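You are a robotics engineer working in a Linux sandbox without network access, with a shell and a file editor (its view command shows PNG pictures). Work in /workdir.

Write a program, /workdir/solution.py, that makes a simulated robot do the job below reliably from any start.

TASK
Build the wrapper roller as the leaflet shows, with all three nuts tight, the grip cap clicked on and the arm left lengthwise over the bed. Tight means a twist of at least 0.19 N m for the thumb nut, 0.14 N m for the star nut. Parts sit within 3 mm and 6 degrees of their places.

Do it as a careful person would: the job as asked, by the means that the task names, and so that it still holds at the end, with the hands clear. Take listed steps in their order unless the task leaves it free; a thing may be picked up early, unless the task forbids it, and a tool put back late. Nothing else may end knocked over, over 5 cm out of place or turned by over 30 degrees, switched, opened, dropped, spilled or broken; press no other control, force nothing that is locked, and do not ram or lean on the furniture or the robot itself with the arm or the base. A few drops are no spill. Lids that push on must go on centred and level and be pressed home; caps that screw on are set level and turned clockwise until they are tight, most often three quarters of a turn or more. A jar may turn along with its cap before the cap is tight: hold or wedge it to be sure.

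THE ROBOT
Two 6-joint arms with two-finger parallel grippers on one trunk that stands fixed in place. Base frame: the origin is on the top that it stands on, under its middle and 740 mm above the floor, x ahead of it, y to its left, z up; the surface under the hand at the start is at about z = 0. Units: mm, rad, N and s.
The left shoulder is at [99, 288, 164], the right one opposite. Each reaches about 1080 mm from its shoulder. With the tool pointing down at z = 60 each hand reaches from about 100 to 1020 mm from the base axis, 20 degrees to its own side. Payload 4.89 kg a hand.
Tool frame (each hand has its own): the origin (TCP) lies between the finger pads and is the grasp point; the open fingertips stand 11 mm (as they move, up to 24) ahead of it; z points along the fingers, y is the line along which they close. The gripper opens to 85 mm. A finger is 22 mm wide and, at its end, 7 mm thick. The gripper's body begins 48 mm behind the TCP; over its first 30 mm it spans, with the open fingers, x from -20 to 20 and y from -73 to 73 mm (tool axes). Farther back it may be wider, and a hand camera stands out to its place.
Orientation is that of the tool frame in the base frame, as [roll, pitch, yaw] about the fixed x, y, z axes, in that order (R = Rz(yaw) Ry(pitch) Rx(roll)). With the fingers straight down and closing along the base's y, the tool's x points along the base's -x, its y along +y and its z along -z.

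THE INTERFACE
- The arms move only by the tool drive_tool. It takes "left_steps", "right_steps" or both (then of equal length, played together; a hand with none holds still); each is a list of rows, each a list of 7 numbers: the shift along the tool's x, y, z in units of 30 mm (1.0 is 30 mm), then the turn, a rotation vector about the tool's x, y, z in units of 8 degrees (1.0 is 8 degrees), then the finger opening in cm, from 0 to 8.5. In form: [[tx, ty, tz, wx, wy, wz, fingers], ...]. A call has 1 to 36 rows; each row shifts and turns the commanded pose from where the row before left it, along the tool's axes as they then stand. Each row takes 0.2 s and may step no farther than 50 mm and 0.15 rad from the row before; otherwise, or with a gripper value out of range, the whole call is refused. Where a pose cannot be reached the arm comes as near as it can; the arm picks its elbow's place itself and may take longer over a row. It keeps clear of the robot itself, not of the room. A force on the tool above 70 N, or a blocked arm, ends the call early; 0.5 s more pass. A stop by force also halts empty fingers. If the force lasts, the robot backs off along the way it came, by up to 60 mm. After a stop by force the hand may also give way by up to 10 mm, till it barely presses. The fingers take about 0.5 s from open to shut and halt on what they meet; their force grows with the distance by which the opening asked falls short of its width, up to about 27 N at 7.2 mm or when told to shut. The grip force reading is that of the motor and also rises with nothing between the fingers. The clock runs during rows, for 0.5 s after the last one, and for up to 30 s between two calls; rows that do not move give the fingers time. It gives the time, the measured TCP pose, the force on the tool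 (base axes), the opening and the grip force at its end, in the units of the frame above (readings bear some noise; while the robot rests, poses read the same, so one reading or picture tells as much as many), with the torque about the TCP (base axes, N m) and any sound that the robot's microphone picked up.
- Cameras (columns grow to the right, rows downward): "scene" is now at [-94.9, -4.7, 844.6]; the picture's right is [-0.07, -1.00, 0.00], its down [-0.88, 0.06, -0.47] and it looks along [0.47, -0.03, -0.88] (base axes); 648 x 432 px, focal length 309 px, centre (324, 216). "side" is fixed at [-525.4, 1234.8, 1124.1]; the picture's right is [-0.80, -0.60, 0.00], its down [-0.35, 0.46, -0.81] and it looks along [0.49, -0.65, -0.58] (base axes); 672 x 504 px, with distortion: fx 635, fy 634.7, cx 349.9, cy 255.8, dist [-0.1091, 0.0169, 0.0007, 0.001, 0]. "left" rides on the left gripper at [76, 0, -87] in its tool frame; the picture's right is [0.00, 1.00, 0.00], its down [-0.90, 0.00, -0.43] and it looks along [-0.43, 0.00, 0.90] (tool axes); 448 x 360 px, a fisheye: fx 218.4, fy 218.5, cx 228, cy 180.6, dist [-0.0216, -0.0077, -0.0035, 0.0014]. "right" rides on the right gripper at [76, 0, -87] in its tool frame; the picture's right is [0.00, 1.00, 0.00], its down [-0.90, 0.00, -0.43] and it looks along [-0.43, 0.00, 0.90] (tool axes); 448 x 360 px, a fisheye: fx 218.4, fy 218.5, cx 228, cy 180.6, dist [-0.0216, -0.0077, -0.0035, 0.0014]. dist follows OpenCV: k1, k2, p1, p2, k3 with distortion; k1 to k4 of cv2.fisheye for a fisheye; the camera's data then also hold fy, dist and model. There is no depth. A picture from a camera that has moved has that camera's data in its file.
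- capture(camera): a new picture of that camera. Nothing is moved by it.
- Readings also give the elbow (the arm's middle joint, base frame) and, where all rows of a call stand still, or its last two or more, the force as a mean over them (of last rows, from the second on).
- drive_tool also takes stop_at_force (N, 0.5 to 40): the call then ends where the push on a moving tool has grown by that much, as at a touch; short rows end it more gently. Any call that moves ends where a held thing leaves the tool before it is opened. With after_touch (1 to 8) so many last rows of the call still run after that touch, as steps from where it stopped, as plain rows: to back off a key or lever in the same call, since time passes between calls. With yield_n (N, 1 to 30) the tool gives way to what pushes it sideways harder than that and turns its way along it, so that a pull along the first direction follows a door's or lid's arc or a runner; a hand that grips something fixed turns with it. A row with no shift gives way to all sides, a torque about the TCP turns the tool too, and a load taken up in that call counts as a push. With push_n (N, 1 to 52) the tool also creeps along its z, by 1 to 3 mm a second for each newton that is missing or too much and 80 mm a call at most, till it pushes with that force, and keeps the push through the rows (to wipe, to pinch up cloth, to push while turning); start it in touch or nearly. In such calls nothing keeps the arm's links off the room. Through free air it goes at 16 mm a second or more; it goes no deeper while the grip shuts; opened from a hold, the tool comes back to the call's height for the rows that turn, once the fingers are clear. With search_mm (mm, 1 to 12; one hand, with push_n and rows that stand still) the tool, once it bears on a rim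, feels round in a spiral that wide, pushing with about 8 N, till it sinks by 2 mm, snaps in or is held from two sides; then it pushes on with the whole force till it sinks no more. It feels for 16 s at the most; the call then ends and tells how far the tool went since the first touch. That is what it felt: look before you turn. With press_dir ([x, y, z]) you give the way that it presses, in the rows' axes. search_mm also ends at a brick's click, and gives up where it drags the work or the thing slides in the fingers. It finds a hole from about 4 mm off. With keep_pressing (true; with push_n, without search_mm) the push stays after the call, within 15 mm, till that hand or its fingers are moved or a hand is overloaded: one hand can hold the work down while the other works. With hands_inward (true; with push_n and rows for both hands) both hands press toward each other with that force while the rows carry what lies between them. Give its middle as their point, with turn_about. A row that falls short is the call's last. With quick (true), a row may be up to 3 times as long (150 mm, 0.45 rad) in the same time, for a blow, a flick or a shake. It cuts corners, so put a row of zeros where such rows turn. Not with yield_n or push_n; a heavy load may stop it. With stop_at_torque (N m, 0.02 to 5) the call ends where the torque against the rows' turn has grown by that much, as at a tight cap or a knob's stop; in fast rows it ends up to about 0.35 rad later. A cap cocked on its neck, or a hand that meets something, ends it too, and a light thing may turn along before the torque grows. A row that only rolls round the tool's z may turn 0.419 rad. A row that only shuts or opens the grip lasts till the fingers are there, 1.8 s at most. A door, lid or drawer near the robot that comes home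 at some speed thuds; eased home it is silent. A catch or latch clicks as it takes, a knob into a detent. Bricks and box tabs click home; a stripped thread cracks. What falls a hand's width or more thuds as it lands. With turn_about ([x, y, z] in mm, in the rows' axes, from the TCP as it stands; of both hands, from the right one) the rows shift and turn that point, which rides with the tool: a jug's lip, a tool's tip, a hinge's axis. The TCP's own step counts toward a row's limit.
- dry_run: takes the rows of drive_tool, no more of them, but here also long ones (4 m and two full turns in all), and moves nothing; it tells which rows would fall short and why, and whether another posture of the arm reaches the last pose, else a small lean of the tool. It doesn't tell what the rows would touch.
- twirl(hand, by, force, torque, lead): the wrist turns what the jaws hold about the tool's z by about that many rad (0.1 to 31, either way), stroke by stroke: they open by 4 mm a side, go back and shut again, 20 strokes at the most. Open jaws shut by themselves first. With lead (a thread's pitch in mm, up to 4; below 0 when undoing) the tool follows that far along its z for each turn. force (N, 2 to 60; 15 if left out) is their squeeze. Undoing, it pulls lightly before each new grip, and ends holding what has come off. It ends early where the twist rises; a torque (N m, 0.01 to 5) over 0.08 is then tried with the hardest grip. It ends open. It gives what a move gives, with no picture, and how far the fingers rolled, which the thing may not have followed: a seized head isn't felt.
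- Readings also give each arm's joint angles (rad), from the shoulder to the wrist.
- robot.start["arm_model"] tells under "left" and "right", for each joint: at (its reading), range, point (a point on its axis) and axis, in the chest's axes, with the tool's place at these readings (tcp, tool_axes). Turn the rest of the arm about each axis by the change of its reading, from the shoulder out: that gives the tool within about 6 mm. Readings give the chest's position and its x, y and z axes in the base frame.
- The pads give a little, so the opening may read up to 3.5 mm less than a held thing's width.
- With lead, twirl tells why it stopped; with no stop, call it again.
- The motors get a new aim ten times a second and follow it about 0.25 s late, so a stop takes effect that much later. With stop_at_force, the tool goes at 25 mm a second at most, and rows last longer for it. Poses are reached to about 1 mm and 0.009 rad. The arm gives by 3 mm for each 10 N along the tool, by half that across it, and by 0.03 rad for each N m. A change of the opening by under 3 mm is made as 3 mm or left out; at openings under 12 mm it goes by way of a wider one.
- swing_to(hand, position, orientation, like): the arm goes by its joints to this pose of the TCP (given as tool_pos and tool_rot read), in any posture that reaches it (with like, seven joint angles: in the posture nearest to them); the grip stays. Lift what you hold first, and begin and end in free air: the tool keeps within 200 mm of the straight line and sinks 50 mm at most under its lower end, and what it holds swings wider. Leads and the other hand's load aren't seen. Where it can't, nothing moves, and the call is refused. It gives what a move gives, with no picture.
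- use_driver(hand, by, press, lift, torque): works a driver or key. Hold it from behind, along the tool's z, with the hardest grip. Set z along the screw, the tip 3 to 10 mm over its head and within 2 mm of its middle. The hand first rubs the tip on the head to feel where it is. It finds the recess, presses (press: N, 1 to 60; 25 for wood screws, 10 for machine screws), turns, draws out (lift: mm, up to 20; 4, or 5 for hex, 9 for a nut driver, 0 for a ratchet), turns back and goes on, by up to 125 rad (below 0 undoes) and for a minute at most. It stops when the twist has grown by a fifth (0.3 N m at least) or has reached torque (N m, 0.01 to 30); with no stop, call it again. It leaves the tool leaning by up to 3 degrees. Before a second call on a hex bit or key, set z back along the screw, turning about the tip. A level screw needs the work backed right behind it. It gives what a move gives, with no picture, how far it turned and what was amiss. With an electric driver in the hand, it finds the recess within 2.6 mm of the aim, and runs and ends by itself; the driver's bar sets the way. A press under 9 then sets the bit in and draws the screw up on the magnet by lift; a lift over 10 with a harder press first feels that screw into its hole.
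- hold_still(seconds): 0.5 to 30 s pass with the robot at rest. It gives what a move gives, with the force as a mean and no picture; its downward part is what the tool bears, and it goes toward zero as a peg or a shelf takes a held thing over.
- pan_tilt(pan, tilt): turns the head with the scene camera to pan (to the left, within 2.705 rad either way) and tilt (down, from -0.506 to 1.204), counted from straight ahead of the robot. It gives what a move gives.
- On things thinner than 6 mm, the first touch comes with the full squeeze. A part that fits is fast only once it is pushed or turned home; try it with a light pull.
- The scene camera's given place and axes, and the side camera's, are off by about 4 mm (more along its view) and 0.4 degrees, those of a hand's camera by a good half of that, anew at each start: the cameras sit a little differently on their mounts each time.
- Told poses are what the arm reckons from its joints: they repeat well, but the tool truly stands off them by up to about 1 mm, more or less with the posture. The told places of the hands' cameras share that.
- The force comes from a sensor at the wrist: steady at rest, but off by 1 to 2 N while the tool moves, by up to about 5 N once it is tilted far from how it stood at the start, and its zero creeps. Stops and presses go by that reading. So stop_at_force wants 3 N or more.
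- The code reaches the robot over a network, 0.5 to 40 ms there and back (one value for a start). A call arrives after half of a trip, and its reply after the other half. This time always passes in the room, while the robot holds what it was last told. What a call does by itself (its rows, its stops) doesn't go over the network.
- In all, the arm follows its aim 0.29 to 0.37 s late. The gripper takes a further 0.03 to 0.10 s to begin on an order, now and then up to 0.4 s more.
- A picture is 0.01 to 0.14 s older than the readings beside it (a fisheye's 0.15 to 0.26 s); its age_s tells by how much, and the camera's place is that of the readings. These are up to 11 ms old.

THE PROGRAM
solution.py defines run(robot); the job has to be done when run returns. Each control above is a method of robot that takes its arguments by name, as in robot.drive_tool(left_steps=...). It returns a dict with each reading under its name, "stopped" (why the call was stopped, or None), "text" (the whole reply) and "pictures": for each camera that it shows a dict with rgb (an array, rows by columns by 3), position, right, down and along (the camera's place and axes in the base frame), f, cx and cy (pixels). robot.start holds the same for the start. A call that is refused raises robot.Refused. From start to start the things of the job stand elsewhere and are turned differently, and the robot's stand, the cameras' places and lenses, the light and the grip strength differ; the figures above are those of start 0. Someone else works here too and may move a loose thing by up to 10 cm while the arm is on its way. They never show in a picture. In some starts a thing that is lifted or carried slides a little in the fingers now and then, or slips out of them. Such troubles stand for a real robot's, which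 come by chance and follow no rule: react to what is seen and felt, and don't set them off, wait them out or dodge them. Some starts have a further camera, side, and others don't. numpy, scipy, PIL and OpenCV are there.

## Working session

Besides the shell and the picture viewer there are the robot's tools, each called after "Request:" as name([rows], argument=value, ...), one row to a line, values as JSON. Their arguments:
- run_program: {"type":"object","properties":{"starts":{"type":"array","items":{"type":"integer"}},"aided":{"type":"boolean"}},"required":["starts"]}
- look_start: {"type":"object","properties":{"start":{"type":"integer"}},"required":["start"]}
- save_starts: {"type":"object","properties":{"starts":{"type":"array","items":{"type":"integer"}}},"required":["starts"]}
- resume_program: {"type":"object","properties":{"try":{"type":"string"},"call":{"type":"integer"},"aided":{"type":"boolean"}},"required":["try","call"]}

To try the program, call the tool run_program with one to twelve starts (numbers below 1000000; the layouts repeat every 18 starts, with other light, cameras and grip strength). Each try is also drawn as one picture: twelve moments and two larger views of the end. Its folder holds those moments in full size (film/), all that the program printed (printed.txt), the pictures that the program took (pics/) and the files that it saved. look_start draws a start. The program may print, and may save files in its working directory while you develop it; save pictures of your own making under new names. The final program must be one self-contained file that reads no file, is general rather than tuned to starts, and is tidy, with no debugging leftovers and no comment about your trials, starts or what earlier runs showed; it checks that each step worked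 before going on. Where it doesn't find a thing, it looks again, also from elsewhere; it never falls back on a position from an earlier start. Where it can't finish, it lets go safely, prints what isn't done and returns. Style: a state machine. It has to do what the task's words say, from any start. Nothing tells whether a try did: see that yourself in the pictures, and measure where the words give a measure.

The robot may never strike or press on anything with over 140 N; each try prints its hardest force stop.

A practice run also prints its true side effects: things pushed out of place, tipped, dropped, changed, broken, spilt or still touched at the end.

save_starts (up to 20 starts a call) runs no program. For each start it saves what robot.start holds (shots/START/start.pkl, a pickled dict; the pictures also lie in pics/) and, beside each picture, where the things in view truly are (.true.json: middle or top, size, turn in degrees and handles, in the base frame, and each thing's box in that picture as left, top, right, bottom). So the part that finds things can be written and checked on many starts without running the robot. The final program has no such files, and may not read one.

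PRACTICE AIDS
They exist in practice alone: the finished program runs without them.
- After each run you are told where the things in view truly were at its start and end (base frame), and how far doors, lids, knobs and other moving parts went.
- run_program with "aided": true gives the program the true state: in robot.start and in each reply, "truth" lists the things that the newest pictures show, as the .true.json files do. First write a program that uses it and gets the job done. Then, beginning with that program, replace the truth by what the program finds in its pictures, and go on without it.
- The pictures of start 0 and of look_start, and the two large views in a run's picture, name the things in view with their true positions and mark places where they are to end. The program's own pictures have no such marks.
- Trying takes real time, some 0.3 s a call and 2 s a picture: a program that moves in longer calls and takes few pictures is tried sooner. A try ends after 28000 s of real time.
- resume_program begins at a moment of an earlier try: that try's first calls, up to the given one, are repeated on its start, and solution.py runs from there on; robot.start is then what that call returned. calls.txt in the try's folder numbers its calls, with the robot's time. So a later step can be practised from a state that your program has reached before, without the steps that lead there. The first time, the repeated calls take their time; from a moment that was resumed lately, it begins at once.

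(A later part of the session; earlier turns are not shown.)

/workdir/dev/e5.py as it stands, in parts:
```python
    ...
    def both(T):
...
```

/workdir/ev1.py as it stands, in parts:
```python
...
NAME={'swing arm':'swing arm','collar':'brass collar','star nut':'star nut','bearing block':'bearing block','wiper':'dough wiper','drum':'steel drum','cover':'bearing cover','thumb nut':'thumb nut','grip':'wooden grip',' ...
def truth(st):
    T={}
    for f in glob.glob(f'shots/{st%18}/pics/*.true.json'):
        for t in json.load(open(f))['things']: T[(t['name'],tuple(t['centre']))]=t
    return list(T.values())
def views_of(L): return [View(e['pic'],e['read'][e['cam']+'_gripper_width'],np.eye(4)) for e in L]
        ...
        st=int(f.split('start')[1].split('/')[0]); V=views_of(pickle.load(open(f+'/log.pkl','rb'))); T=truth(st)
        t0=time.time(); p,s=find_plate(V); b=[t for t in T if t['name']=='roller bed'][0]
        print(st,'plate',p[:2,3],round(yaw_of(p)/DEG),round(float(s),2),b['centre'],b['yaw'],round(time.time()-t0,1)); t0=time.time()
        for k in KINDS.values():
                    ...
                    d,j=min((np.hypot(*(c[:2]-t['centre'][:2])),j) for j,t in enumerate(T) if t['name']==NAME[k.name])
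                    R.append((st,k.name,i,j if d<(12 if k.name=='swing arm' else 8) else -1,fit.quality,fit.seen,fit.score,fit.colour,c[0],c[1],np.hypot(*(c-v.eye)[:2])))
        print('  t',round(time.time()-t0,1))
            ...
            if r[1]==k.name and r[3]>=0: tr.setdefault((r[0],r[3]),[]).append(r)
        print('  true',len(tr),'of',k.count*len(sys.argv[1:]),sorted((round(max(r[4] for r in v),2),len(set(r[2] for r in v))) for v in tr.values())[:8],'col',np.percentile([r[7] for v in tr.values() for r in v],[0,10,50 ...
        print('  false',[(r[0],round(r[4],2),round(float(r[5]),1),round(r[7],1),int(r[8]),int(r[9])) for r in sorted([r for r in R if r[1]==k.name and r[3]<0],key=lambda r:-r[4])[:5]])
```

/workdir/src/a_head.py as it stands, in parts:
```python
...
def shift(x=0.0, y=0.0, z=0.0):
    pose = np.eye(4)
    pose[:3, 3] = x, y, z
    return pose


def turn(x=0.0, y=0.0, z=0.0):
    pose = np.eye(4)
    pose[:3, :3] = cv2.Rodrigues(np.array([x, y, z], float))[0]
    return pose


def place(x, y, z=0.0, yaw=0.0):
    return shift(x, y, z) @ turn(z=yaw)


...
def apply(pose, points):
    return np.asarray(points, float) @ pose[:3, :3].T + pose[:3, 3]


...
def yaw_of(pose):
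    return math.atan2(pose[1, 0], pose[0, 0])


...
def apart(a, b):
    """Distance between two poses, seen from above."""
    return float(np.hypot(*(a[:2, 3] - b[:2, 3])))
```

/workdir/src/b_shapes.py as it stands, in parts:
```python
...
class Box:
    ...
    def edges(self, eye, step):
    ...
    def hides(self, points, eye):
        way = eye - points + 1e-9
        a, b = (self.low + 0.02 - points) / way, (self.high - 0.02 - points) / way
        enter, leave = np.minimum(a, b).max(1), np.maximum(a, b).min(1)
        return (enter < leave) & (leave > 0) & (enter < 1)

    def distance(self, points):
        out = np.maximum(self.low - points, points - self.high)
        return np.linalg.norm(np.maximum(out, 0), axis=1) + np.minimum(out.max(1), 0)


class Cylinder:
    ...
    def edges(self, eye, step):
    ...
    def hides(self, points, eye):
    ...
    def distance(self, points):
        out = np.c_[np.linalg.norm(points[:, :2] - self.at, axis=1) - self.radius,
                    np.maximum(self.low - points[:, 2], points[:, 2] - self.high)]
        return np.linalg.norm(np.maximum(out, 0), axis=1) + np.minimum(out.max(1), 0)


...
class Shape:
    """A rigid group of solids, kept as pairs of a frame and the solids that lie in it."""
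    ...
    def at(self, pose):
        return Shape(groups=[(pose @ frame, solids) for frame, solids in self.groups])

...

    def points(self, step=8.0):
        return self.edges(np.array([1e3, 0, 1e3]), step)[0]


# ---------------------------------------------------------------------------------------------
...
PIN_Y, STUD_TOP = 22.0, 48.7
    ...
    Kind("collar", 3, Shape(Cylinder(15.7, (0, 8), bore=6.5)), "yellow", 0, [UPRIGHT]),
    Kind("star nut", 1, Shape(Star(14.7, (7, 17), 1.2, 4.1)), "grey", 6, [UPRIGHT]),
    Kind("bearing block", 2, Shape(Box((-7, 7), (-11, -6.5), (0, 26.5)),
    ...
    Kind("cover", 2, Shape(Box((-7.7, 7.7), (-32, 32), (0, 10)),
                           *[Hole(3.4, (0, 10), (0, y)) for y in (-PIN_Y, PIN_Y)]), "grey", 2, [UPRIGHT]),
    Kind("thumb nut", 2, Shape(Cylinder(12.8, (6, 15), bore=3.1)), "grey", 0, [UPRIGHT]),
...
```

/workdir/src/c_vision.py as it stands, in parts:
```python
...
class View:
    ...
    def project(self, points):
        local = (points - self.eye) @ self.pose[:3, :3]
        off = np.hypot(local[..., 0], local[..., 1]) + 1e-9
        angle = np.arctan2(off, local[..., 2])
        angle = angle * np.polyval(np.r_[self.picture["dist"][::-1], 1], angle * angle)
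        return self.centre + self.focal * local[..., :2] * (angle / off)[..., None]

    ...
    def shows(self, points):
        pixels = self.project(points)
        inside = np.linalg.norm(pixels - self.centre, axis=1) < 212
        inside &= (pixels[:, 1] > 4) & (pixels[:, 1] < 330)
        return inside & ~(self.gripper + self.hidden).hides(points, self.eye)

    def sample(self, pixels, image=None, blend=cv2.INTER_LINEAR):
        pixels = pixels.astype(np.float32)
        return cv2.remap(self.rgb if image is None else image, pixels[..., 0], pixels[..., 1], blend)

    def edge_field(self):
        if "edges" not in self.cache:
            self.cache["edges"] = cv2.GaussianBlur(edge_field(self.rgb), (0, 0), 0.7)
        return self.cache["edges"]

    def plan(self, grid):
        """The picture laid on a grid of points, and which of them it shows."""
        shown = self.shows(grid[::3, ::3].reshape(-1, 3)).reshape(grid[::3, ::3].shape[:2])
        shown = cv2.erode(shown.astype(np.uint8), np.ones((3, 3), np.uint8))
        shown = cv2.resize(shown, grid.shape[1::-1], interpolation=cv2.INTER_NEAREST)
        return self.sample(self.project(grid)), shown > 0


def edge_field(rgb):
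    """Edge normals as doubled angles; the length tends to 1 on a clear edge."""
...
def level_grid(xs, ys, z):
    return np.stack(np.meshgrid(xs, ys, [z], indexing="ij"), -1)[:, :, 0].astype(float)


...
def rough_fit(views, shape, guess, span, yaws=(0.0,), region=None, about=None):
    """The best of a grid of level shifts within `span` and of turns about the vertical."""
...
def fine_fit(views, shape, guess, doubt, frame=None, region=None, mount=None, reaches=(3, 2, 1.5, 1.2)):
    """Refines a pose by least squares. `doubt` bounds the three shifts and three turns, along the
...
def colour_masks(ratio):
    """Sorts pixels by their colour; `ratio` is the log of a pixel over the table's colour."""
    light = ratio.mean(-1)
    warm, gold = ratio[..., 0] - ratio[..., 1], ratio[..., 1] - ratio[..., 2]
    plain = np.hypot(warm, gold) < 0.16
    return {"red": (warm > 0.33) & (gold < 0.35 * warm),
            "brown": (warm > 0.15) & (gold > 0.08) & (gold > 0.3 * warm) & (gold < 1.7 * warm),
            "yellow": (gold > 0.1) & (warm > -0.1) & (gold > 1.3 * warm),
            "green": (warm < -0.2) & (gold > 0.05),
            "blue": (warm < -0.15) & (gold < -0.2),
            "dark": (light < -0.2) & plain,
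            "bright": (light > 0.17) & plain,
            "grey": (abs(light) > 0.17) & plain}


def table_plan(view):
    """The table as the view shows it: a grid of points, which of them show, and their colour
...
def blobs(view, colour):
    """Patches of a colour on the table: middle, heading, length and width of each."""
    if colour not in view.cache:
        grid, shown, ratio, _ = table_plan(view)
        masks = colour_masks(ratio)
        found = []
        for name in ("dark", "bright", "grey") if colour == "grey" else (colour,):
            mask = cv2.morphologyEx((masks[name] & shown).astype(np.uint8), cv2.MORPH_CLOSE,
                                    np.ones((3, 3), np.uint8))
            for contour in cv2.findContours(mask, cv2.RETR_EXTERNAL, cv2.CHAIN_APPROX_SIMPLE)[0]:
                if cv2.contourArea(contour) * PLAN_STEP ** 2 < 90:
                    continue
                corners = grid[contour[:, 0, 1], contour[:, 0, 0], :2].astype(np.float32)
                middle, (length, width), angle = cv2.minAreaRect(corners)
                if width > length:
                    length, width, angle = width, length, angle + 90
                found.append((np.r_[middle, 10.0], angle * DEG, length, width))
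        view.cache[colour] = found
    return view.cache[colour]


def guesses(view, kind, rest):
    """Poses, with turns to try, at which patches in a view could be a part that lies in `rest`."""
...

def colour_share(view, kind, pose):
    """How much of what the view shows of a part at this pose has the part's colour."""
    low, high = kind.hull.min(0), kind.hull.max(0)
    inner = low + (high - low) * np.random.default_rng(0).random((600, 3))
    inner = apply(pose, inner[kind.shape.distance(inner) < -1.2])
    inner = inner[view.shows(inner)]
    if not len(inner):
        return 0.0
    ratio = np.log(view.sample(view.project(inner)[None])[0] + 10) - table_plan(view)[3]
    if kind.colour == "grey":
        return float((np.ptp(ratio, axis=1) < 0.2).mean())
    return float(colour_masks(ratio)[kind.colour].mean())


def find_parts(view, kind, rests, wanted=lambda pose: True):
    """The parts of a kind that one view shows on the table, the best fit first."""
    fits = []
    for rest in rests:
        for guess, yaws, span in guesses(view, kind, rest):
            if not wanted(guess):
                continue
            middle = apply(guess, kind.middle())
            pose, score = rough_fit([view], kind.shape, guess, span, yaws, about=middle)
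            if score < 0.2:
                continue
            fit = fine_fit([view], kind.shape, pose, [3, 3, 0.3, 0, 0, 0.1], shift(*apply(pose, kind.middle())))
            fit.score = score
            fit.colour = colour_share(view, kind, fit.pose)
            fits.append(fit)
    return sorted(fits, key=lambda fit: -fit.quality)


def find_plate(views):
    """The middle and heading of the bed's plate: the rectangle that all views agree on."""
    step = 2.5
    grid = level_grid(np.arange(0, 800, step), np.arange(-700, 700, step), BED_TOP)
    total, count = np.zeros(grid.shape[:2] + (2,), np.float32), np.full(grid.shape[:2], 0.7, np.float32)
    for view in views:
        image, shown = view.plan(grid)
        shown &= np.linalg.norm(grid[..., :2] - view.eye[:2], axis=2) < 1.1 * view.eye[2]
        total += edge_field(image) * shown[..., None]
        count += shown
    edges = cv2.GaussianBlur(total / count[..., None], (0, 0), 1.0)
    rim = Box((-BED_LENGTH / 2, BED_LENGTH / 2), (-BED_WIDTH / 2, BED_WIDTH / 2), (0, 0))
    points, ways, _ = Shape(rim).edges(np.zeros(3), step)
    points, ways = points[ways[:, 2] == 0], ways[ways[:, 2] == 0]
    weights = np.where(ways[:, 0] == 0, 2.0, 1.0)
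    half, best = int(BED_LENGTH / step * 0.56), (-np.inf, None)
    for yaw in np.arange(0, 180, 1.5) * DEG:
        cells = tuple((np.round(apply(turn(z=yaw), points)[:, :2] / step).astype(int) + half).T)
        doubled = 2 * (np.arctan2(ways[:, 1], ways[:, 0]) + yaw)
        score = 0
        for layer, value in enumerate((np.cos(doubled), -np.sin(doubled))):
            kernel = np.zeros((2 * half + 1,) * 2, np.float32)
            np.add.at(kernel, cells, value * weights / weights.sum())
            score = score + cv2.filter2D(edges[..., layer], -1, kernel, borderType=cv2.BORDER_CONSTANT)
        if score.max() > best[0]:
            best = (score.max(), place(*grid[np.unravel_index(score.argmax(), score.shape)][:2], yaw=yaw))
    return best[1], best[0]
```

View /workdir/v/leaf0.png

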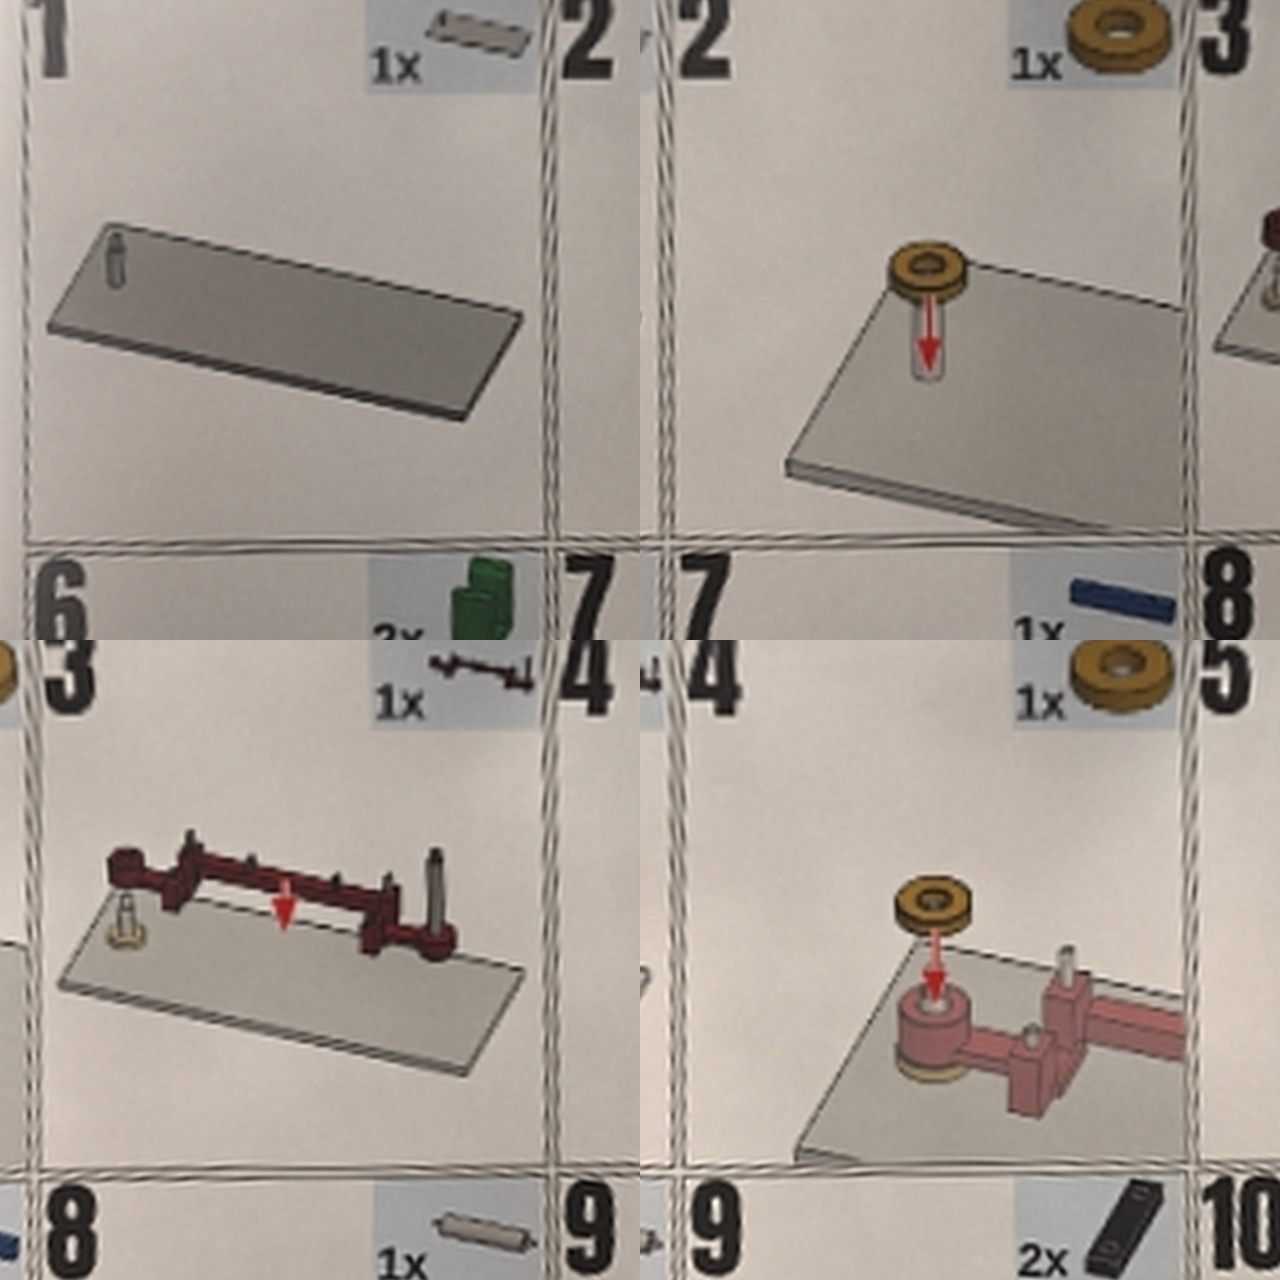

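```bash
cd /workdir && python3 - <<'E'
import re
s=open('src/b_shapes.py').read()
s=s.replace('''    def points(self, step=8.0):
        return self.edges(np.array([1e3, 0, 1e3]), step)[0]
''','''    def points(self, step=8.0):
        """Points all over the outside, as seen from above and from below."""
        return np.vstack([self.edges(np.array(eye), step)[0] for eye in ([1e3, 0, 1e3], [0, 1e3, -1e3])])
''')
open('src/b_shapes.py','w').write(s)
s=open('src/c_vision.py').read()
i=s.index('def colour_share'); j=s.index('def find_plate')
s=s[:i]+'''def colour_share(view, kind, pose):
    """How much of what the view shows of a part at this pose has the part's colour."""
    low, high = kind.hull.min(0), kind.hull.max(0)
    inner = low + (high - low) * np.random.default_rng(0).random((600, 3))
    inner = apply(pose, inner[kind.shape.distance(inner) < -1.2])
    inner = inner[view.shows(inner)]
    return float(colour_masks(view.over_table(inner))[kind.colour].mean()) if len(inner) else 0.0


def bare_share(view, kind, pose):
    """How much of the ground right around a part at this pose looks like the bare table."""
    hull = apply(pose, kind.hull)
    out = (hull - hull.mean(0)) * [1, 1, 0]
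    around = hull * [1, 1, 0] + 14 * out / (np.linalg.norm(out, axis=1, keepdims=True) + 1e-6)
    around = around[view.shows(around) & ~kind.shape.at(pose).hides(around, view.eye)]
    return float(colour_masks(view.over_table(around))["table"].mean()) if len(around) else 0.0


def find_parts(view, kind, rests, wanted=lambda pose: True):
    """The parts of a kind that one view shows on the table, the best fit first."""
    fits = []
    for rest in rests:
        for guess, yaws, span in guesses(view, kind, rest):
            if not wanted(guess):
                continue
            middle = apply(guess, kind.middle())
            pose, score = rough_fit([view], kind.shape, guess, span, yaws, about=middle)
            if score < 0.2:
                continue
            fit = fine_fit([view], kind.shape, pose, [3, 3, 0.3, 0, 0, 0.1], shift(*apply(pose, kind.middle())))
            fit.colour = colour_share(view, kind, fit.pose)
            fit.bare = bare_share(view, kind, fit.pose)
            fits.append(fit)
    return sorted(fits, key=lambda fit: -fit.quality)


'''+s[j:]
s=s.replace('''            "grey": (abs(light) > 0.17) & plain}''','''            "grey": np.hypot(warm, gold) < 0.22,
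            "table": (light > -0.45) & (light < 0.3) & plain}''')
s=s.replace('''        for name in ("dark", "bright", "grey") if colour == "grey" else (colour,):
            mask = cv2.morphologyEx((masks[name] & shown).astype(np.uint8), cv2.MORPH_CLOSE,
                                    np.ones((3, 3), np.uint8))''','''        dark, bright = masks["dark"], masks["bright"]
        for mask in (dark, bright, dark | bright) if colour == "grey" else (masks[colour],):
            mask = cv2.morphologyEx((mask & shown).astype(np.uint8), cv2.MORPH_CLOSE, np.ones((3, 3), np.uint8))''')
s=s.replace('''    def plan(self, grid):''','''    def over_table(self, points):
        """The log of the colours at some points over the table's colour."""
        return np.log(self.sample(self.project(points)[None])[0] + 10) - table_plan(self)[3]

    def plan(self, grid):''')
open('src/c_vision.py','w').write(s)
s=open('src/b_shapes.py').read()
s=s.replace('4.1)), "grey", 6','4.1)), "dark", 6').replace('for y in (-PIN_Y, PIN_Y)]), "grey", 2','for y in (-PIN_Y, PIN_Y)]), "dark", 2')
open('src/b_shapes.py','w').write(s)
s=open('ev1.py').read()
s=s.replace('fit.score,fit.colour','fit.bare,fit.colour').replace("t0=time.time(); p,s=find_plate(V); b=[t for t in T if t['name']=='roller bed'][0]\n        print(st,'plate',p[:2,3],round(yaw_of(p)/DEG),round(float(s),2),b['centre'],b['yaw'],round(time.time()-t0,1)); t0=time.time()","t0=time.time()")
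s=s.replace(".round(2))\n",".round(2),'bare',np.percentile([r[6] for v in tr.values() for r in v],[0,10,50]).round(2))\n").replace("round(float(r[5]),1),round(r[7],1)","round(r[6],1),round(r[7],1)").replace("[:5]])","[:7]])")
open('ev1.py','w').write(s)
E
python3 ev1.py runs/006_start*
```

```text
  t 9.2
  t 9.7
  t 9.9
  t 10.2
  t 9.0
  t 9.7
swing arm
  true 6 of 6 [(0.71, 3), (0.74, 6), (0.75, 6), (0.76, 6), (0.77, 4), (0.78, 5)] col [0.81 0.86 0.95] bare [0.11 0.21 0.5 ]
  false []
collar
  true 17 of 18 [(0.78, 2), (0.81, 3), (0.82, 3), (0.83, 6), (0.84, 4), (0.84, 6), (0.84, 6), (0.85, 6)] col [0.38 0.96 1.  ] bare [0.   0.39 0.96]
  false [(14, 0.78, 1.0, 1.0, 148, 100), (4, 0.67, 0.0, 1.0, 229, 697), (4, 0.59, 0.4, 0.3, 279, 697), (1, 0.55, 0.4, 0.7, 279, 445), (14, 0.54, 0.9, 0.9, 670, 130), (14, 0.52, 0.4, 0.8, 132, 730), (14, 0.52, 0.0, 1.0, 182, 708)]
star nut
  true 6 of 6 [(0.74, 2), (0.74, 3), (0.77, 4), (0.78, 5), (0.79, 6), (0.87, 6)] col [0.43 0.99 1.  ] bare [0.91 0.97 1.  ]
  false [(14, 0.87, 1.0, 1.0, 156, -500), (14, 0.77, 1.0, 0.3, 160, -505), (2, 0.68, 0.9, 0.0, 144, 295), (4, 0.68, 1.0, 0.1, 362, -224), (0, 0.65, 1.0, 0.3, 380, -304), (2, 0.64, 1.0, 0.3, 343, -299), (14, 0.63, 0.9, 0.5, 669, 101)]
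bearing block
  true 12 of 12 [(0.69, 4), (0.76, 4), (0.77, 2), (0.77, 4), (0.78, 5), (0.79, 6), (0.81, 3), (0.82, 4)] col [0.49 0.68 1.  ] bare [0.04 0.72 0.97]
  false [(0, 0.73, 0.0, 0.5, 243, 632), (1, 0.72, 0.2, 0.6, 290, 607), (2, 0.7, 0.0, 0.7, 241, 709), (4, 0.69, 0.8, 1.0, 402, 479), (14, 0.67, 0.4, 0.9, 237, 703), (14, 0.67, 0.2, 0.8, 238, 705), (1, 0.66, 0.0, 0.8, 193, 447)]
wiper
  true 6 of 6 [(0.89, 5), (0.9, 4), (0.92, 3), (0.92, 4), (0.93, 6), (0.95, 6)] col [1. 1. 1.] bare [0.   0.67 0.87]
  false [(14, 0.89, 0.1, 1.0, 290, -456), (1, 0.65, 0.8, 0.2, 450, 469), (14, 0.62, 0.0, 0.6, 402, 594), (11, 0.6, 0.4, 0.3, 468, 372), (2, 0.59, 0.2, 0.0, 470, 792), (1, 0.57, 0.3, 0.0, 436, 592), (1, 0.57, 0.5, 0.0, 436, 463)]
drum
  true 6 of 6 [(0.59, 4), (0.68, 3), (0.69, 4), (0.72, 3), (0.73, 3), (0.76, 2)] col [0.94 0.98 1.  ] bare [0.45 0.69 0.84]
  false [(14, 0.64, 0.1, 0.5, 380, 580), (14, 0.64, 0.1, 0.5, 380, 580), (14, 0.63, 0.9, 0.9, 440, -408), (14, 0.63, 0.9, 0.9, 440, -408), (14, 0.63, 0.9, 0.9, 440, -408), (14, 0.63, 0.9, 0.9, 440, -408), (1, 0.62, 0.8, 1.0, 480, -288)]
cover
  true 12 of 12 [(0.8, 4), (0.84, 3), (0.84, 4), (0.85, 3), (0.85, 5), (0.85, 6), (0.86, 6), (0.87, 8)] col [0.11 0.27 1.  ] bare [0.26 0.85 1.  ]
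  false [(4, 0.73, 0.7, 0.7, 546, -35), (2, 0.73, 0.9, 0.8, 563, -46), (14, 0.72, 1.0, 0.0, 511, -159), (14, 0.71, 1.0, 0.2, 490, 251), (1, 0.7, 0.9, 0.4, 590, 920), (14, 0.7, 1.0, 0.4, 499, 116), (11, 0.69, 1.0, 0.7, 558, -355)]
thumb nut
  true 12 of 12 [(0.78, 6), (0.78, 7), (0.79, 5), (0.79, 7), (0.8, 4), (0.8, 6), (0.82, 5), (0.83, 3)] col [0.99 1.   1.  ] bare [0.1  0.96 1.  ]
  false [(14, 0.81, 1.0, 1.0, 238, -367), (14, 0.81, 1.0, 1.0, 238, -367), (14, 0.81, 1.0, 1.0, 238, -367), (14, 0.79, 1.0, 1.0, 180, -328), (14, 0.79, 1.0, 1.0, 180, -328), (14, 0.78, 0.1, 1.0, 238, -358), (14, 0.74, 1.0, 1.0, 238, -363)]
grip
  true 6 of 6 [(0.79, 4), (0.81, 4), (0.85, 5), (0.85, 8), (0.86, 6), (0.86, 6)] col [0.93 0.98 1.  ] bare [0.86 0.94 1.  ]
  false [(0, 0.6, 0.0, 0.2, 353, -679), (4, 0.57, 0.3, 0.9, 429, 771), (0, 0.56, 0.0, 0.6, 443, 674), (2, 0.56, 0.5, 0.2, 270, -8), (2, 0.55, 0.9, 0.1, 258, 240), (2, 0.54, 0.0, 0.7, 409, 677), (1, 0.54, 0.2, 0.1, 229, 415)]
cap
  true 6 of 6 [(0.78, 1), (0.84, 4), (0.85, 5), (0.85, 6), (0.86, 6), (0.87, 6)] col [0.82 0.96 1.  ] bare [0.25 0.52 1.  ]
  false [(14, 0.82, 0.9, 1.0, 28, 256), (14, 0.62, 0.7, 1.0, 159, -237), (14, 0.6, 0.0, 1.0, 151, -241), (1, 0.54, 0.6, 1.0, 228, -297), (1, 0.54, 0.0, 0.6, 567, -202), (2, 0.52, 1.0, 0.5, 589, -6), (14, 0.5, 0.0, 0.5, 504, 7)]
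```

```bash
cd /workdir && python3 - <<'E'
s=open('src/c_vision.py').read()
i=s.index('def find_parts'); j=s.index('def find_plate')
s=s[:i]+'''@dataclass(eq=False)
class Part:
    kind: Kind
    pose: np.ndarray
    score: float = 1.0             # how sure it is that this is such a part

    def middle(self):
        return apply(self.pose, self.kind.middle())

    def shape(self):
        return self.kind.shape.at(self.pose)

    def near(self, other):
        """Whether the two take up the same room."""
        return min(self.shape().distance(other.middle()[None])[0], other.shape().distance(self.middle()[None])[0],
                   np.linalg.norm(self.middle() - other.middle()) - 12) < 8


def refit(view, part, span, yaws=(0.0,)):
    """Finds a part that rests on its support within `span` of where it is thought to be."""
    pose, score = rough_fit([view], part.kind.shape, part.pose, span, yaws, about=part.middle())
    if score < 0.2:
        return Part(part.kind, pose, 0.0)
    fit = fine_fit([view], part.kind.shape, pose, [3, 3, 0.02, 0, 0, 0.1], shift(*apply(pose, part.kind.middle())))
    colour = colour_share(view, part.kind, fit.pose)
    return Part(part.kind, fit.pose, fit.quality * (0.4 + 0.6 * colour) * min(1.0, 0.5 + fit.seen))


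def sightings(view, kind, rests, wanted):
    """What one view shows on the table that could be parts of a kind."""
    found = []
    for rest in rests:
        for guess, yaws, span in guesses(view, kind, rest):
            if wanted(Part(kind, guess)):
                found.append(refit(view, Part(kind, guess), span, yaws))
                found[-1].score *= 0.65 + 0.35 * min(1.0, 1.5 * bare_share(view, kind, found[-1].pose))
    return distinct([part for part in found if part.score > 0.3])


def distinct(parts):
    """The best of each group of parts that take up the same room, the best first."""
    kept = []
    for part in sorted(parts, key=lambda part: -part.score):
        if not any(part.near(other) for other in kept):
            kept.append(part)
    return kept


def find_parts(views, kind, rests, wanted=lambda part: True):
    """What could be parts of a kind, the best first. It counts for a part if two views show it."""
    seen = [part for view in views for part in sightings(view, kind, rests, wanted)]
    found = []
    for part in distinct(seen):
        scores = sorted(other.score for other in seen if np.linalg.norm(other.middle() - part.middle()) < 10)
        second = scores[-2] if len(scores) > 1 else 0.3
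        found.append(Part(kind, part.pose, 0.7 * part.score + 0.3 * second))
    return sorted(found, key=lambda part: -part.score)


'''+s[j:]
s=s.rstrip()+'''


def find_bed(views):
    """The bed's pose; the end of the plate that has the pivot stud is told by trying both."""
    plate, score = find_plate(views)
    ends = []
    for yaw in (0, math.pi):
        pose = plate @ turn(z=yaw) @ shift(PIVOT_INSET - BED_LENGTH / 2)
        pose = fine_fit(views, PLATE, pose, [4, 4, 0.1, 0, 0, 0.03], reaches=(4, 3, 2)).pose
        near = sorted(views, key=lambda view: apart(view.pose, pose))[:6]
        stud = np.mean(sorted(rough_fit([view], PIVOT, pose, 5)[1] for view in near)[-3:])
        ends.append((stud, pose))
    (other, _), (stud, pose) = sorted(ends, key=lambda end: end[0])
    return pose if score > 0.35 and stud > other + 0.1 else None


def find_leaflet(views):
    """Where the leaflet stands: the pose at which its sheet is bright and its surroundings are not."""
    sheet = apply(LEAFLET.groups[0][0], [(0, y, z) for y in np.linspace(-198, 198, 9) for z in (12, 60, 120)])
    around = apply(LEAFLET.groups[0][0], [(0, y, z) for y in (-222, 222) for z in (12, 40, 70, 100, 130)])
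    around = np.vstack([around, [(-14, y, 0) for y in np.linspace(-190, 190, 9)]])
    signs = np.r_[np.full(len(sheet), 1 / len(sheet)), np.full(len(around), -1 / len(around))]
    places = level_grid(np.arange(300, 800, 10), np.arange(-500, 500, 10), 0).reshape(-1, 1, 3)
    best = (0.3, None)
    for yaw in np.arange(-12, 13, 4) * DEG:
        points = places + apply(turn(z=yaw), np.vstack([sheet, around]))
        total, count = np.zeros(points.shape[:2]), np.full(points.shape[:2], 0.3)
        for view in views:
            paper, shown = view.sample(view.project(points), view.paper()).transpose(2, 0, 1)
            total, count = total + paper, count + shown
        scores = (total / count) @ signs
        if scores.max() > best[0]:
            best = (scores.max(), place(*places[scores.argmax(), 0], yaw=yaw))
    return best[1]
'''
s=s.replace('''    def over_table(self, points):''','''    def paper(self):
        """Two layers: how much each pixel looks like paper, and whether it shows the room at all."""
        if "paper" not in self.cache:
            light = (np.log(cv2.blur(self.rgb, (3, 3)) + 10) - table_plan(self)[3]).min(2)
            shown = np.zeros(light.shape, np.float32)
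            cv2.circle(shown, self.centre.astype(int), 212, 1, -1)
            for solid in self.gripper.groups[0][1]:
                corners = self.project(apply(self.tool, Shape(solid).points(20)))
                cv2.fillConvexPoly(shown, cv2.convexHull(corners.astype(np.int32)), 0)
            self.cache["paper"] = np.dstack([np.clip(light / 0.3, 0, 1) * shown, shown]).astype(np.float32)
        return self.cache["paper"]

    def over_table(self, points):''')
open('src/c_vision.py','w').write(s)
E
cat > ev2.py <<'E'
from ev1 import *
ims=[]
for f in sys.argv[1:]:
    st=int(f.split('start')[1].split('/')[0]); V=views_of(pickle.load(open(f+'/log.pkl','rb'))); T=truth(st)
    t0=time.time(); bed=find_bed(V); t1=time.time(); lf=find_leaflet(V); t2=time.time()
    b=[t for t in T if t['name']=='roller bed'][0]
    print(st,'bed',None if bed is None else (apply(bed,[155,0,0]).round(1),round(yaw_of(bed)/DEG,1)),b['centre'],b['yaw'],'leaflet',None if lf is None else (lf[:2,3],round(yaw_of(lf)/DEG)),round(t1-t0,1),round(t2-t1,1))
    v=min(V,key=lambda v:np.hypot(*(v.eye[:2]-[300,lf[1,3]])))
    im=v.picture['rgb'].copy()
    for p in v.project(LEAFLET.at(lf).points()): cv2.circle(im,p.astype(int),1,(255,0,0),-1)
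    for p in v.project((PLATE+PIVOT).at(bed).points()): cv2.circle(im,p.astype(int),0,(0,255,0),-1)
    ims.append(im[:,:,::-1])
    taken=PLATE.at(bed)+LEAFLET.at(lf)
    for k in KINDS.values():
        P=find_parts(V,k,k.rests[:1],lambda p: taken.distance(p.middle()[None])[0]>20)
        out=[]
        for p in P[:k.count+2]:
            d=min(np.hypot(*(p.middle()[:2]-t['centre'][:2])) for t in T if t['name']==NAME[k.name])
            out.append(f'{p.score:.2f}'+('' if d<13 else f'F({p.middle()[0]:.0f},{p.middle()[1]:.0f})'))
        print('   ',k.name,*out,end=';')
    print(round(time.time()-t2,1))
cv2.imwrite('v/a.png',np.vstack([np.hstack(ims[:3]),np.hstack(ims[3:])]))
E
python3 ev2.py runs/006_start*
```

```text
0 bed (array([4.095e+02, 2.650e+01, 1.000e-01]), -85.9) [408.0, 29.0, 30.0] -86.0 leaflet None 2.5 2.4Traceback (most recent call last):
  File "/workdir/ev2.py", line 8, in <module>
    v=min(V,key=lambda v:np.hypot(*(v.eye[:2]-[300,lf[1,3]])))
  File "/workdir/ev2.py", line 8, in <lambda>
    v=min(V,key=lambda v:np.hypot(*(v.eye[:2]-[300,lf[1,3]])))
                                                   ~~^^^^^
TypeError: 'NoneType' object is not subscriptable
```

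```bash
cd /workdir && cat > t1.py <<'E'
from ev1 import *
ims=[]
for st in (0,4,11):
  V=views_of(pickle.load(open(f'runs/006_start{st}/log.pkl','rb')))
  for v in (V[1],V[8]):
    ims.append(np.vstack([v.picture['rgb'][:,:,::-1],np.dstack([v.paper()[...,0],v.paper()[...,0],v.paper()[...,1]*0.6])*255]).astype(np.uint8))
cv2.imwrite('v/a.png',cv2.resize(np.hstack(ims),None,fx=.55,fy=.55,interpolation=cv2.INTER_AREA))
E
python3 t1.py
```

```text
(no output)
```

View /workdir/v/a.png

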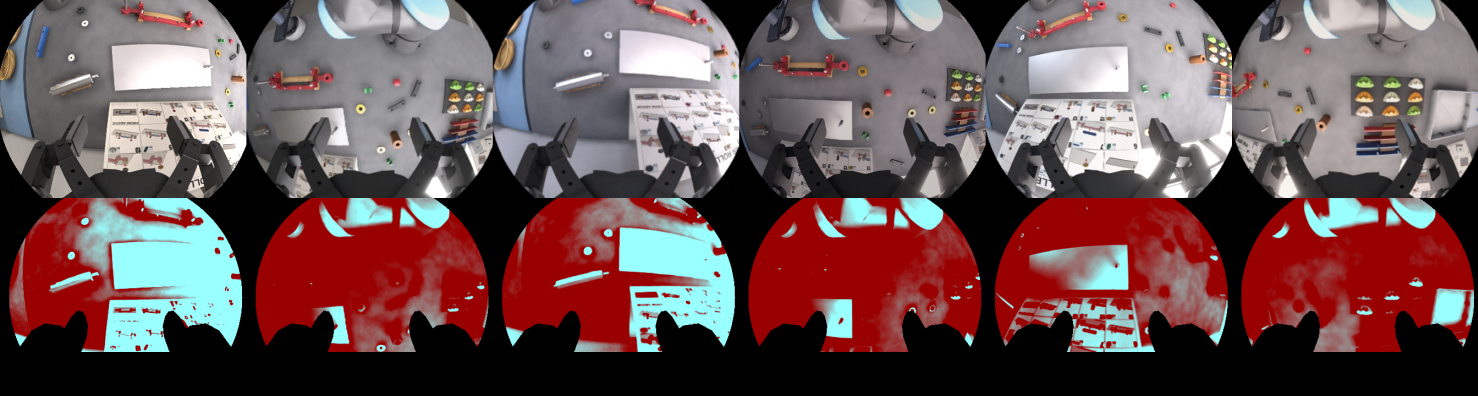

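```bash
cd /workdir && python3 - <<'E'
s=open('src/c_vision.py').read()
i=s.index('    def paper(self):'); j=s.index('    def over_table')
s=s[:i]+'''    def busy(self):
        """Two layers: how thick edges lie around each pixel, and whether it shows the room at all."""
        if "busy" not in self.cache:
            edges = cv2.GaussianBlur(np.linalg.norm(self.edge_field(), axis=2), (0, 0), 2.0)
            shown = np.zeros(edges.shape, np.float32)
            cv2.circle(shown, self.centre.astype(int), 212, 1, -1)
            for solid in self.gripper.groups[0][1]:
                corners = self.project(apply(self.tool, Shape(solid).points(20)))
                cv2.fillConvexPoly(shown, cv2.convexHull(corners.astype(np.int32)), 0)
            self.cache["busy"] = np.dstack([np.clip(edges / 0.35, 0, 1) * shown, shown])
        return self.cache["busy"]

'''+s[j:]
i=s.index('def find_leaflet')
s=s[:i]+'''def find_leaflet(views):
    """Where the leaflet stands: the pose at which its sheet is busy with print, and its surroundings are not."""
    upright = LEAFLET.groups[0][0]
    sheet = apply(upright, [(0, y, z) for y in np.linspace(-203, 203, 11) for z in (8, 50, 100)])
    around = apply(upright, [(0, y, z) for y in (-228, 228) for z in (10, 40, 70, 100)])
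    around = np.vstack([around, [(-20, y, 0) for y in np.linspace(-190, 190, 9)]])
    signs = np.r_[np.full(len(sheet), 1 / len(sheet)), np.full(len(around), -1 / len(around))]
    places = level_grid(np.arange(300, 800, 10), np.arange(-500, 500, 10), 0).reshape(-1, 1, 3)
    best = (0.3, None)
    for yaw in np.arange(-12, 13, 4) * DEG:
        points = places + apply(turn(z=yaw), np.vstack([sheet, around]))
        busy, shown = sum(view.sample(view.project(points), view.busy()) for view in views).transpose(2, 0, 1)
        scores = (busy / (shown + 0.3)) @ signs
        if scores.max() > best[0]:
            best = (scores.max(), place(*places[scores.argmax(), 0], yaw=yaw))
    print(best[0])
    return best[1]
'''
open('src/c_vision.py','w').write(s)
E
sed -i 's/^from ev1 import \*/from ev1 import *\nnp.set_printoptions(suppress=True)/' ev2.py; python3 ev2.py runs/006_start*
```

```text
0.47048734885486065
0 bed (array([409.5,  26.5,   0.1]), -85.9) [408.0, 29.0, 30.0] -86.0 leaflet (array([530.,  40.]), 0) 2.4 1.5
    swing arm 0.71;    collar 0.85 0.85 0.80;    star nut 0.85 0.45F(101,-375) 0.42F(243,-281);    bearing block 0.78 0.76 0.40F(337,827) 0.37F(230,632);    wiper 0.95;    drum 0.68 0.36F(427,-146) 0.36F(9,-365);    cover 0.83 0.79 0.52F(573,-60) 0.43F(570,-144);    thumb nut 0.86 0.82 0.61F(177,-287) 0.50F(460,-221);    grip 0.80;    cap 0.85 0.42F(218,161) 0.33F(432,649);8.9
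0.4510914881625703
1 bed (array([ 363.2, -122.2,   -0. ]), -85.8) [365.0, -122.0, 30.0] -86.0 leaflet (array([ 440., -330.]), 0) 2.4 1.2
    swing arm 0.68;    collar 0.87 0.85 0.85 0.37F(279,445) 0.32F(180,610);    star nut 0.77 0.37F(629,-379) 0.37F(104,464);    bearing block 0.80 0.79 0.43F(285,628) 0.39F(291,608);    wiper 0.92 0.32F(451,470);    drum 0.67 0.52F(480,-288) 0.47F(209,805);    cover 0.86 0.84 0.53F(501,-337) 0.47F(506,-246);    thumb nut 0.81 0.79 0.55F(311,-602) 0.52F(572,-256);    grip 0.85 0.34F(428,513);    cap 0.84 0.46F(228,-297) 0.35F(378,449);9.7
0.4460123194026331
11 bed (array([ 424.6, -255.2,   -0. ]), -88.9) [424.0, -254.0, 30.0] -89.0 leaflet (array([ 490., -280.]), 0) 2.4 1.2
    swing arm 0.69;    collar 0.84 0.83 0.30F(333,322);    star nut 0.74 0.37F(528,-247) 0.37F(383,842);    bearing block 0.81 0.67 0.41F(338,526) 0.39F(232,329);    wiper 0.89;    drum 0.71 0.43F(479,388) 0.42F(743,-680);    cover 0.89 0.84 0.49F(558,-355) 0.46F(551,-444);    thumb nut 0.78 0.78 0.58F(427,-654) 0.47F(319,846);    grip 0.84 0.32F(411,414);    cap 0.84;9.8
0.4795794324441391
14 bed (array([302.4, -53.8,  -0.2]), -90.3) [302.0, -53.0, 30.0] -92.0 leaflet (array([420.,  10.]), 0) 2.4 1.2
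    swing arm 0.64;    collar 0.83 0.80 0.78 0.45F(671,131) 0.42F(683,20);    star nut 0.83 0.49F(678,-156) 0.48F(359,256);    bearing block 0.77 0.77 0.49F(238,704) 0.38F(129,619);    wiper 0.89 0.33F(354,575) 0.30F(403,595);    drum 0.69 0.52F(435,848) 0.44F(399,56);    cover 0.87 0.80 0.50F(492,-173) 0.43F(450,-12);    thumb nut 0.83 0.82 0.57F(156,-502) 0.48F(545,-148);    grip 0.78;    cap 0.81 0.55F(160,-237);10.2
0.49490557669424545
2 bed (array([421. ,  27.5,   0.1]), 86.8) [419.0, 27.0, 30.0] 87.0 leaflet (array([500.,  50.]), -4) 2.4 1.2
    swing arm 0.67;    collar 0.86 0.86 0.66 0.34F(280,643);    star nut 0.78 0.49F(108,-376) 0.48F(432,473);    bearing block 0.81 0.77 0.39F(336,825) 0.37F(233,629);    wiper 0.91;    drum 0.66 0.46F(538,-71) 0.40F(320,861);    cover 0.84 0.74 0.54F(564,-47) 0.52F(557,-139);    thumb nut 0.80 0.79 0.61F(376,-415) 0.42F(245,932);    grip 0.83 0.32F(475,717) 0.32F(444,716);    cap 0.85 0.40F(272,22) 0.34F(590,-6);9.1
0.5217072479227648
4 bed (array([366.8,  74.6,  -0. ]), -91.6) [365.0, 76.0, 30.0] -92.0 leaflet (array([480., 130.]), 0) 2.6 1.4
    swing arm 0.66;    collar 0.85 0.84 0.82 0.39F(229,697) 0.30F(279,698);    star nut 0.78 0.50F(103,-377) 0.37F(371,-241);    bearing block 0.77 0.75 0.40F(286,877) 0.36F(176,764);    wiper 0.91;    drum 0.57 0.40F(553,861) 0.38F(409,-909);    cover 0.82 0.53F(512,-42) 0.50 0.50F(519,24);    thumb nut 0.78 0.78 0.60F(310,-394) 0.41F(544,223);    grip 0.85 0.38F(430,771) 0.31F(398,772);    cap 0.87;9.4
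```

View /workdir/v/a.png

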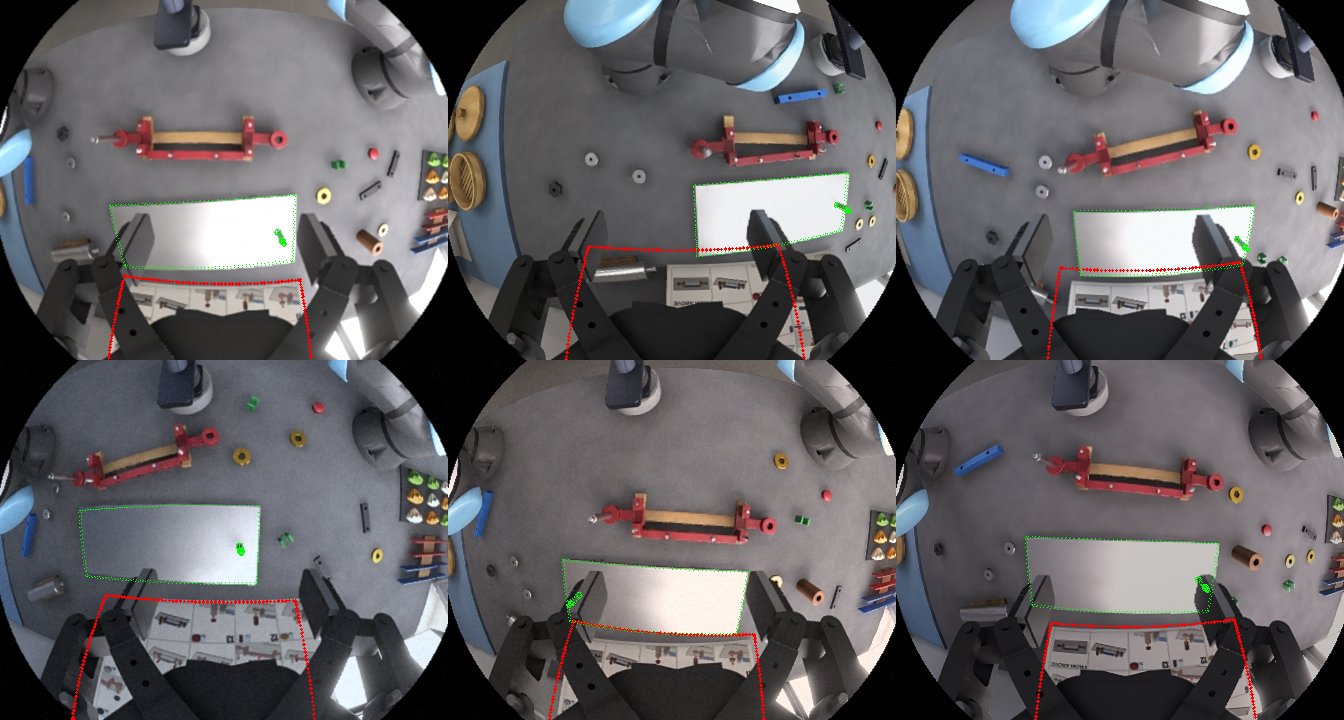

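```bash
cd /workdir && python3 - <<'E'
s=open('src/c_vision.py').read()
i=s.index('    def busy(self):'); j=s.index('    def over_table')
s=s[:i]+'''    def busy(self, ignored):
        """Two layers: how thickly edges lie around each pixel, and whether the pixel counts at all."""
        edges = cv2.GaussianBlur(np.linalg.norm(self.edge_field(), axis=2), (0, 0), 2.5)
        counts = np.zeros(edges.shape, np.float32)
        cv2.circle(counts, self.centre.astype(int), 212, 1, -1)
        for frame, solids in (self.gripper + ignored).groups:
            for solid in solids:
                corners = self.project(Shape(solid).at(frame).points(20))
                cv2.fillConvexPoly(counts, cv2.convexHull(corners.astype(np.int32)), 0)
        counts = cv2.erode(counts, np.ones((7, 7)))
        return np.dstack([np.clip((edges - 0.05) / 0.15, 0, 1) * counts, counts])

'''+s[j:]
i=s.index('def find_leaflet')
s=s[:i]+'''def find_leaflet(views, bed):
    """Where the leaflet stands: the pose at which its sheet is busy with print, and its surroundings are not."""
    upright = LEAFLET.groups[0][0]
    sheet = apply(upright, [(0, y, z) for y in np.linspace(-203, 203, 11) for z in (6, 40, 80, 130)])
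    around = apply(upright, [(0, y, z) for y in (-230, 230) for z in (10, 40, 70, 100)])
    around = np.vstack([around, [(-20, y, 0) for y in np.linspace(-190, 190, 9)]])
    signs = np.r_[np.full(len(sheet), 1 / len(sheet)), np.full(len(around), -0.5 / len(around))]
    places = level_grid(np.arange(300, 800, 10), np.arange(-500, 500, 10), 0).reshape(-1, 1, 3)
    layers = [view.busy(PLATE.at(bed)) for view in views]
    best = (0.4, None)
    for yaw in np.arange(-12, 13, 4) * DEG:
        points = places + apply(turn(z=yaw), np.vstack([sheet, around]))
        busy, counts = sum(view.sample(view.project(points), layer) for view, layer in zip(views, layers)).T
        scores = signs @ (busy / (counts + 0.3))
        if scores.max() > best[0]:
            best = (scores.max(), place(*places[scores.argmax(), 0], yaw=yaw))
    print(best[0])
    return best[1]
'''
open('src/c_vision.py','w').write(s)
E
sed -i 's/find_leaflet(V)/find_leaflet(V,bed)/; s/for k in KINDS.values():/for k in []:/' ev2.py; python3 ev2.py runs/006_start*
```

```text
0.746088018670758
0 bed (array([409.5,  26.5,   0.1]), -85.9) [408.0, 29.0, 30.0] -86.0 leaflet (array([510.,  30.]), 4) 2.7 1.7
0.0
0.7134011035018109
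1 bed (array([ 363.2, -122.2,   -0. ]), -85.8) [365.0, -122.0, 30.0] -86.0 leaflet (array([ 460., -160.]), 4) 2.3 1.6
0.0
0.7414332783238136
11 bed (array([ 424.6, -255.2,   -0. ]), -88.9) [424.0, -254.0, 30.0] -89.0 leaflet (array([ 510., -250.]), 0) 2.3 1.7
0.0
0.7144428506334198
14 bed (array([302.4, -53.8,  -0.2]), -90.3) [302.0, -53.0, 30.0] -92.0 leaflet (array([400.,  50.]), 0) 2.3 1.6
0.0
0.7383219257475221
2 bed (array([421. ,  27.5,   0.1]), 86.8) [419.0, 27.0, 30.0] 87.0 leaflet (array([510.,  50.]), -4) 2.3 1.6
0.0
0.7053500876866561
4 bed (array([366.8,  74.6,  -0. ]), -91.6) [365.0, 76.0, 30.0] -92.0 leaflet (array([470., 120.]), 4) 2.5 1.7
0.0
```

```bash
cd /workdir && python3 - <<'E'
s=open('src/c_vision.py').read()
s=s.replace('''    print(best[0])
    return best[1]
''','''    if best[1] is None:
        return None
    near = sorted(views, key=lambda view: apart(view.pose, best[1]))[:6]
    return rough_fit(near, LEAFLET, shift(15) @ best[1], 32, np.arange(-7, 8) * DEG)[0]
''')
open('src/c_vision.py','w').write(s)
E
python3 ev2.py runs/006_start* | grep bed
```

```text
0 bed (array([409.5,  26.5,   0.1]), -85.9) [408.0, 29.0, 30.0] -86.0 leaflet (array([533.,  36.]), 1) 2.5 1.9
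1 bed (array([ 363.2, -122.2,   -0. ]), -85.8) [365.0, -122.0, 30.0] -86.0 leaflet (array([ 475., -160.]), 0) 2.4 2.0
11 bed (array([ 424.6, -255.2,   -0. ]), -88.9) [424.0, -254.0, 30.0] -89.0 leaflet (array([ 523., -256.]), 0) 2.4 2.0
14 bed (array([302.4, -53.8,  -0.2]), -90.3) [302.0, -53.0, 30.0] -92.0 leaflet (array([415.,  52.]), 0) 2.3 1.9
2 bed (array([421. ,  27.5,   0.1]), 86.8) [419.0, 27.0, 30.0] 87.0 leaflet (array([527.,  38.]), 0) 2.3 2.0
4 bed (array([366.8,  74.6,  -0. ]), -91.6) [365.0, 76.0, 30.0] -92.0 leaflet (array([483., 128.]), 1) 2.4 1.9
```

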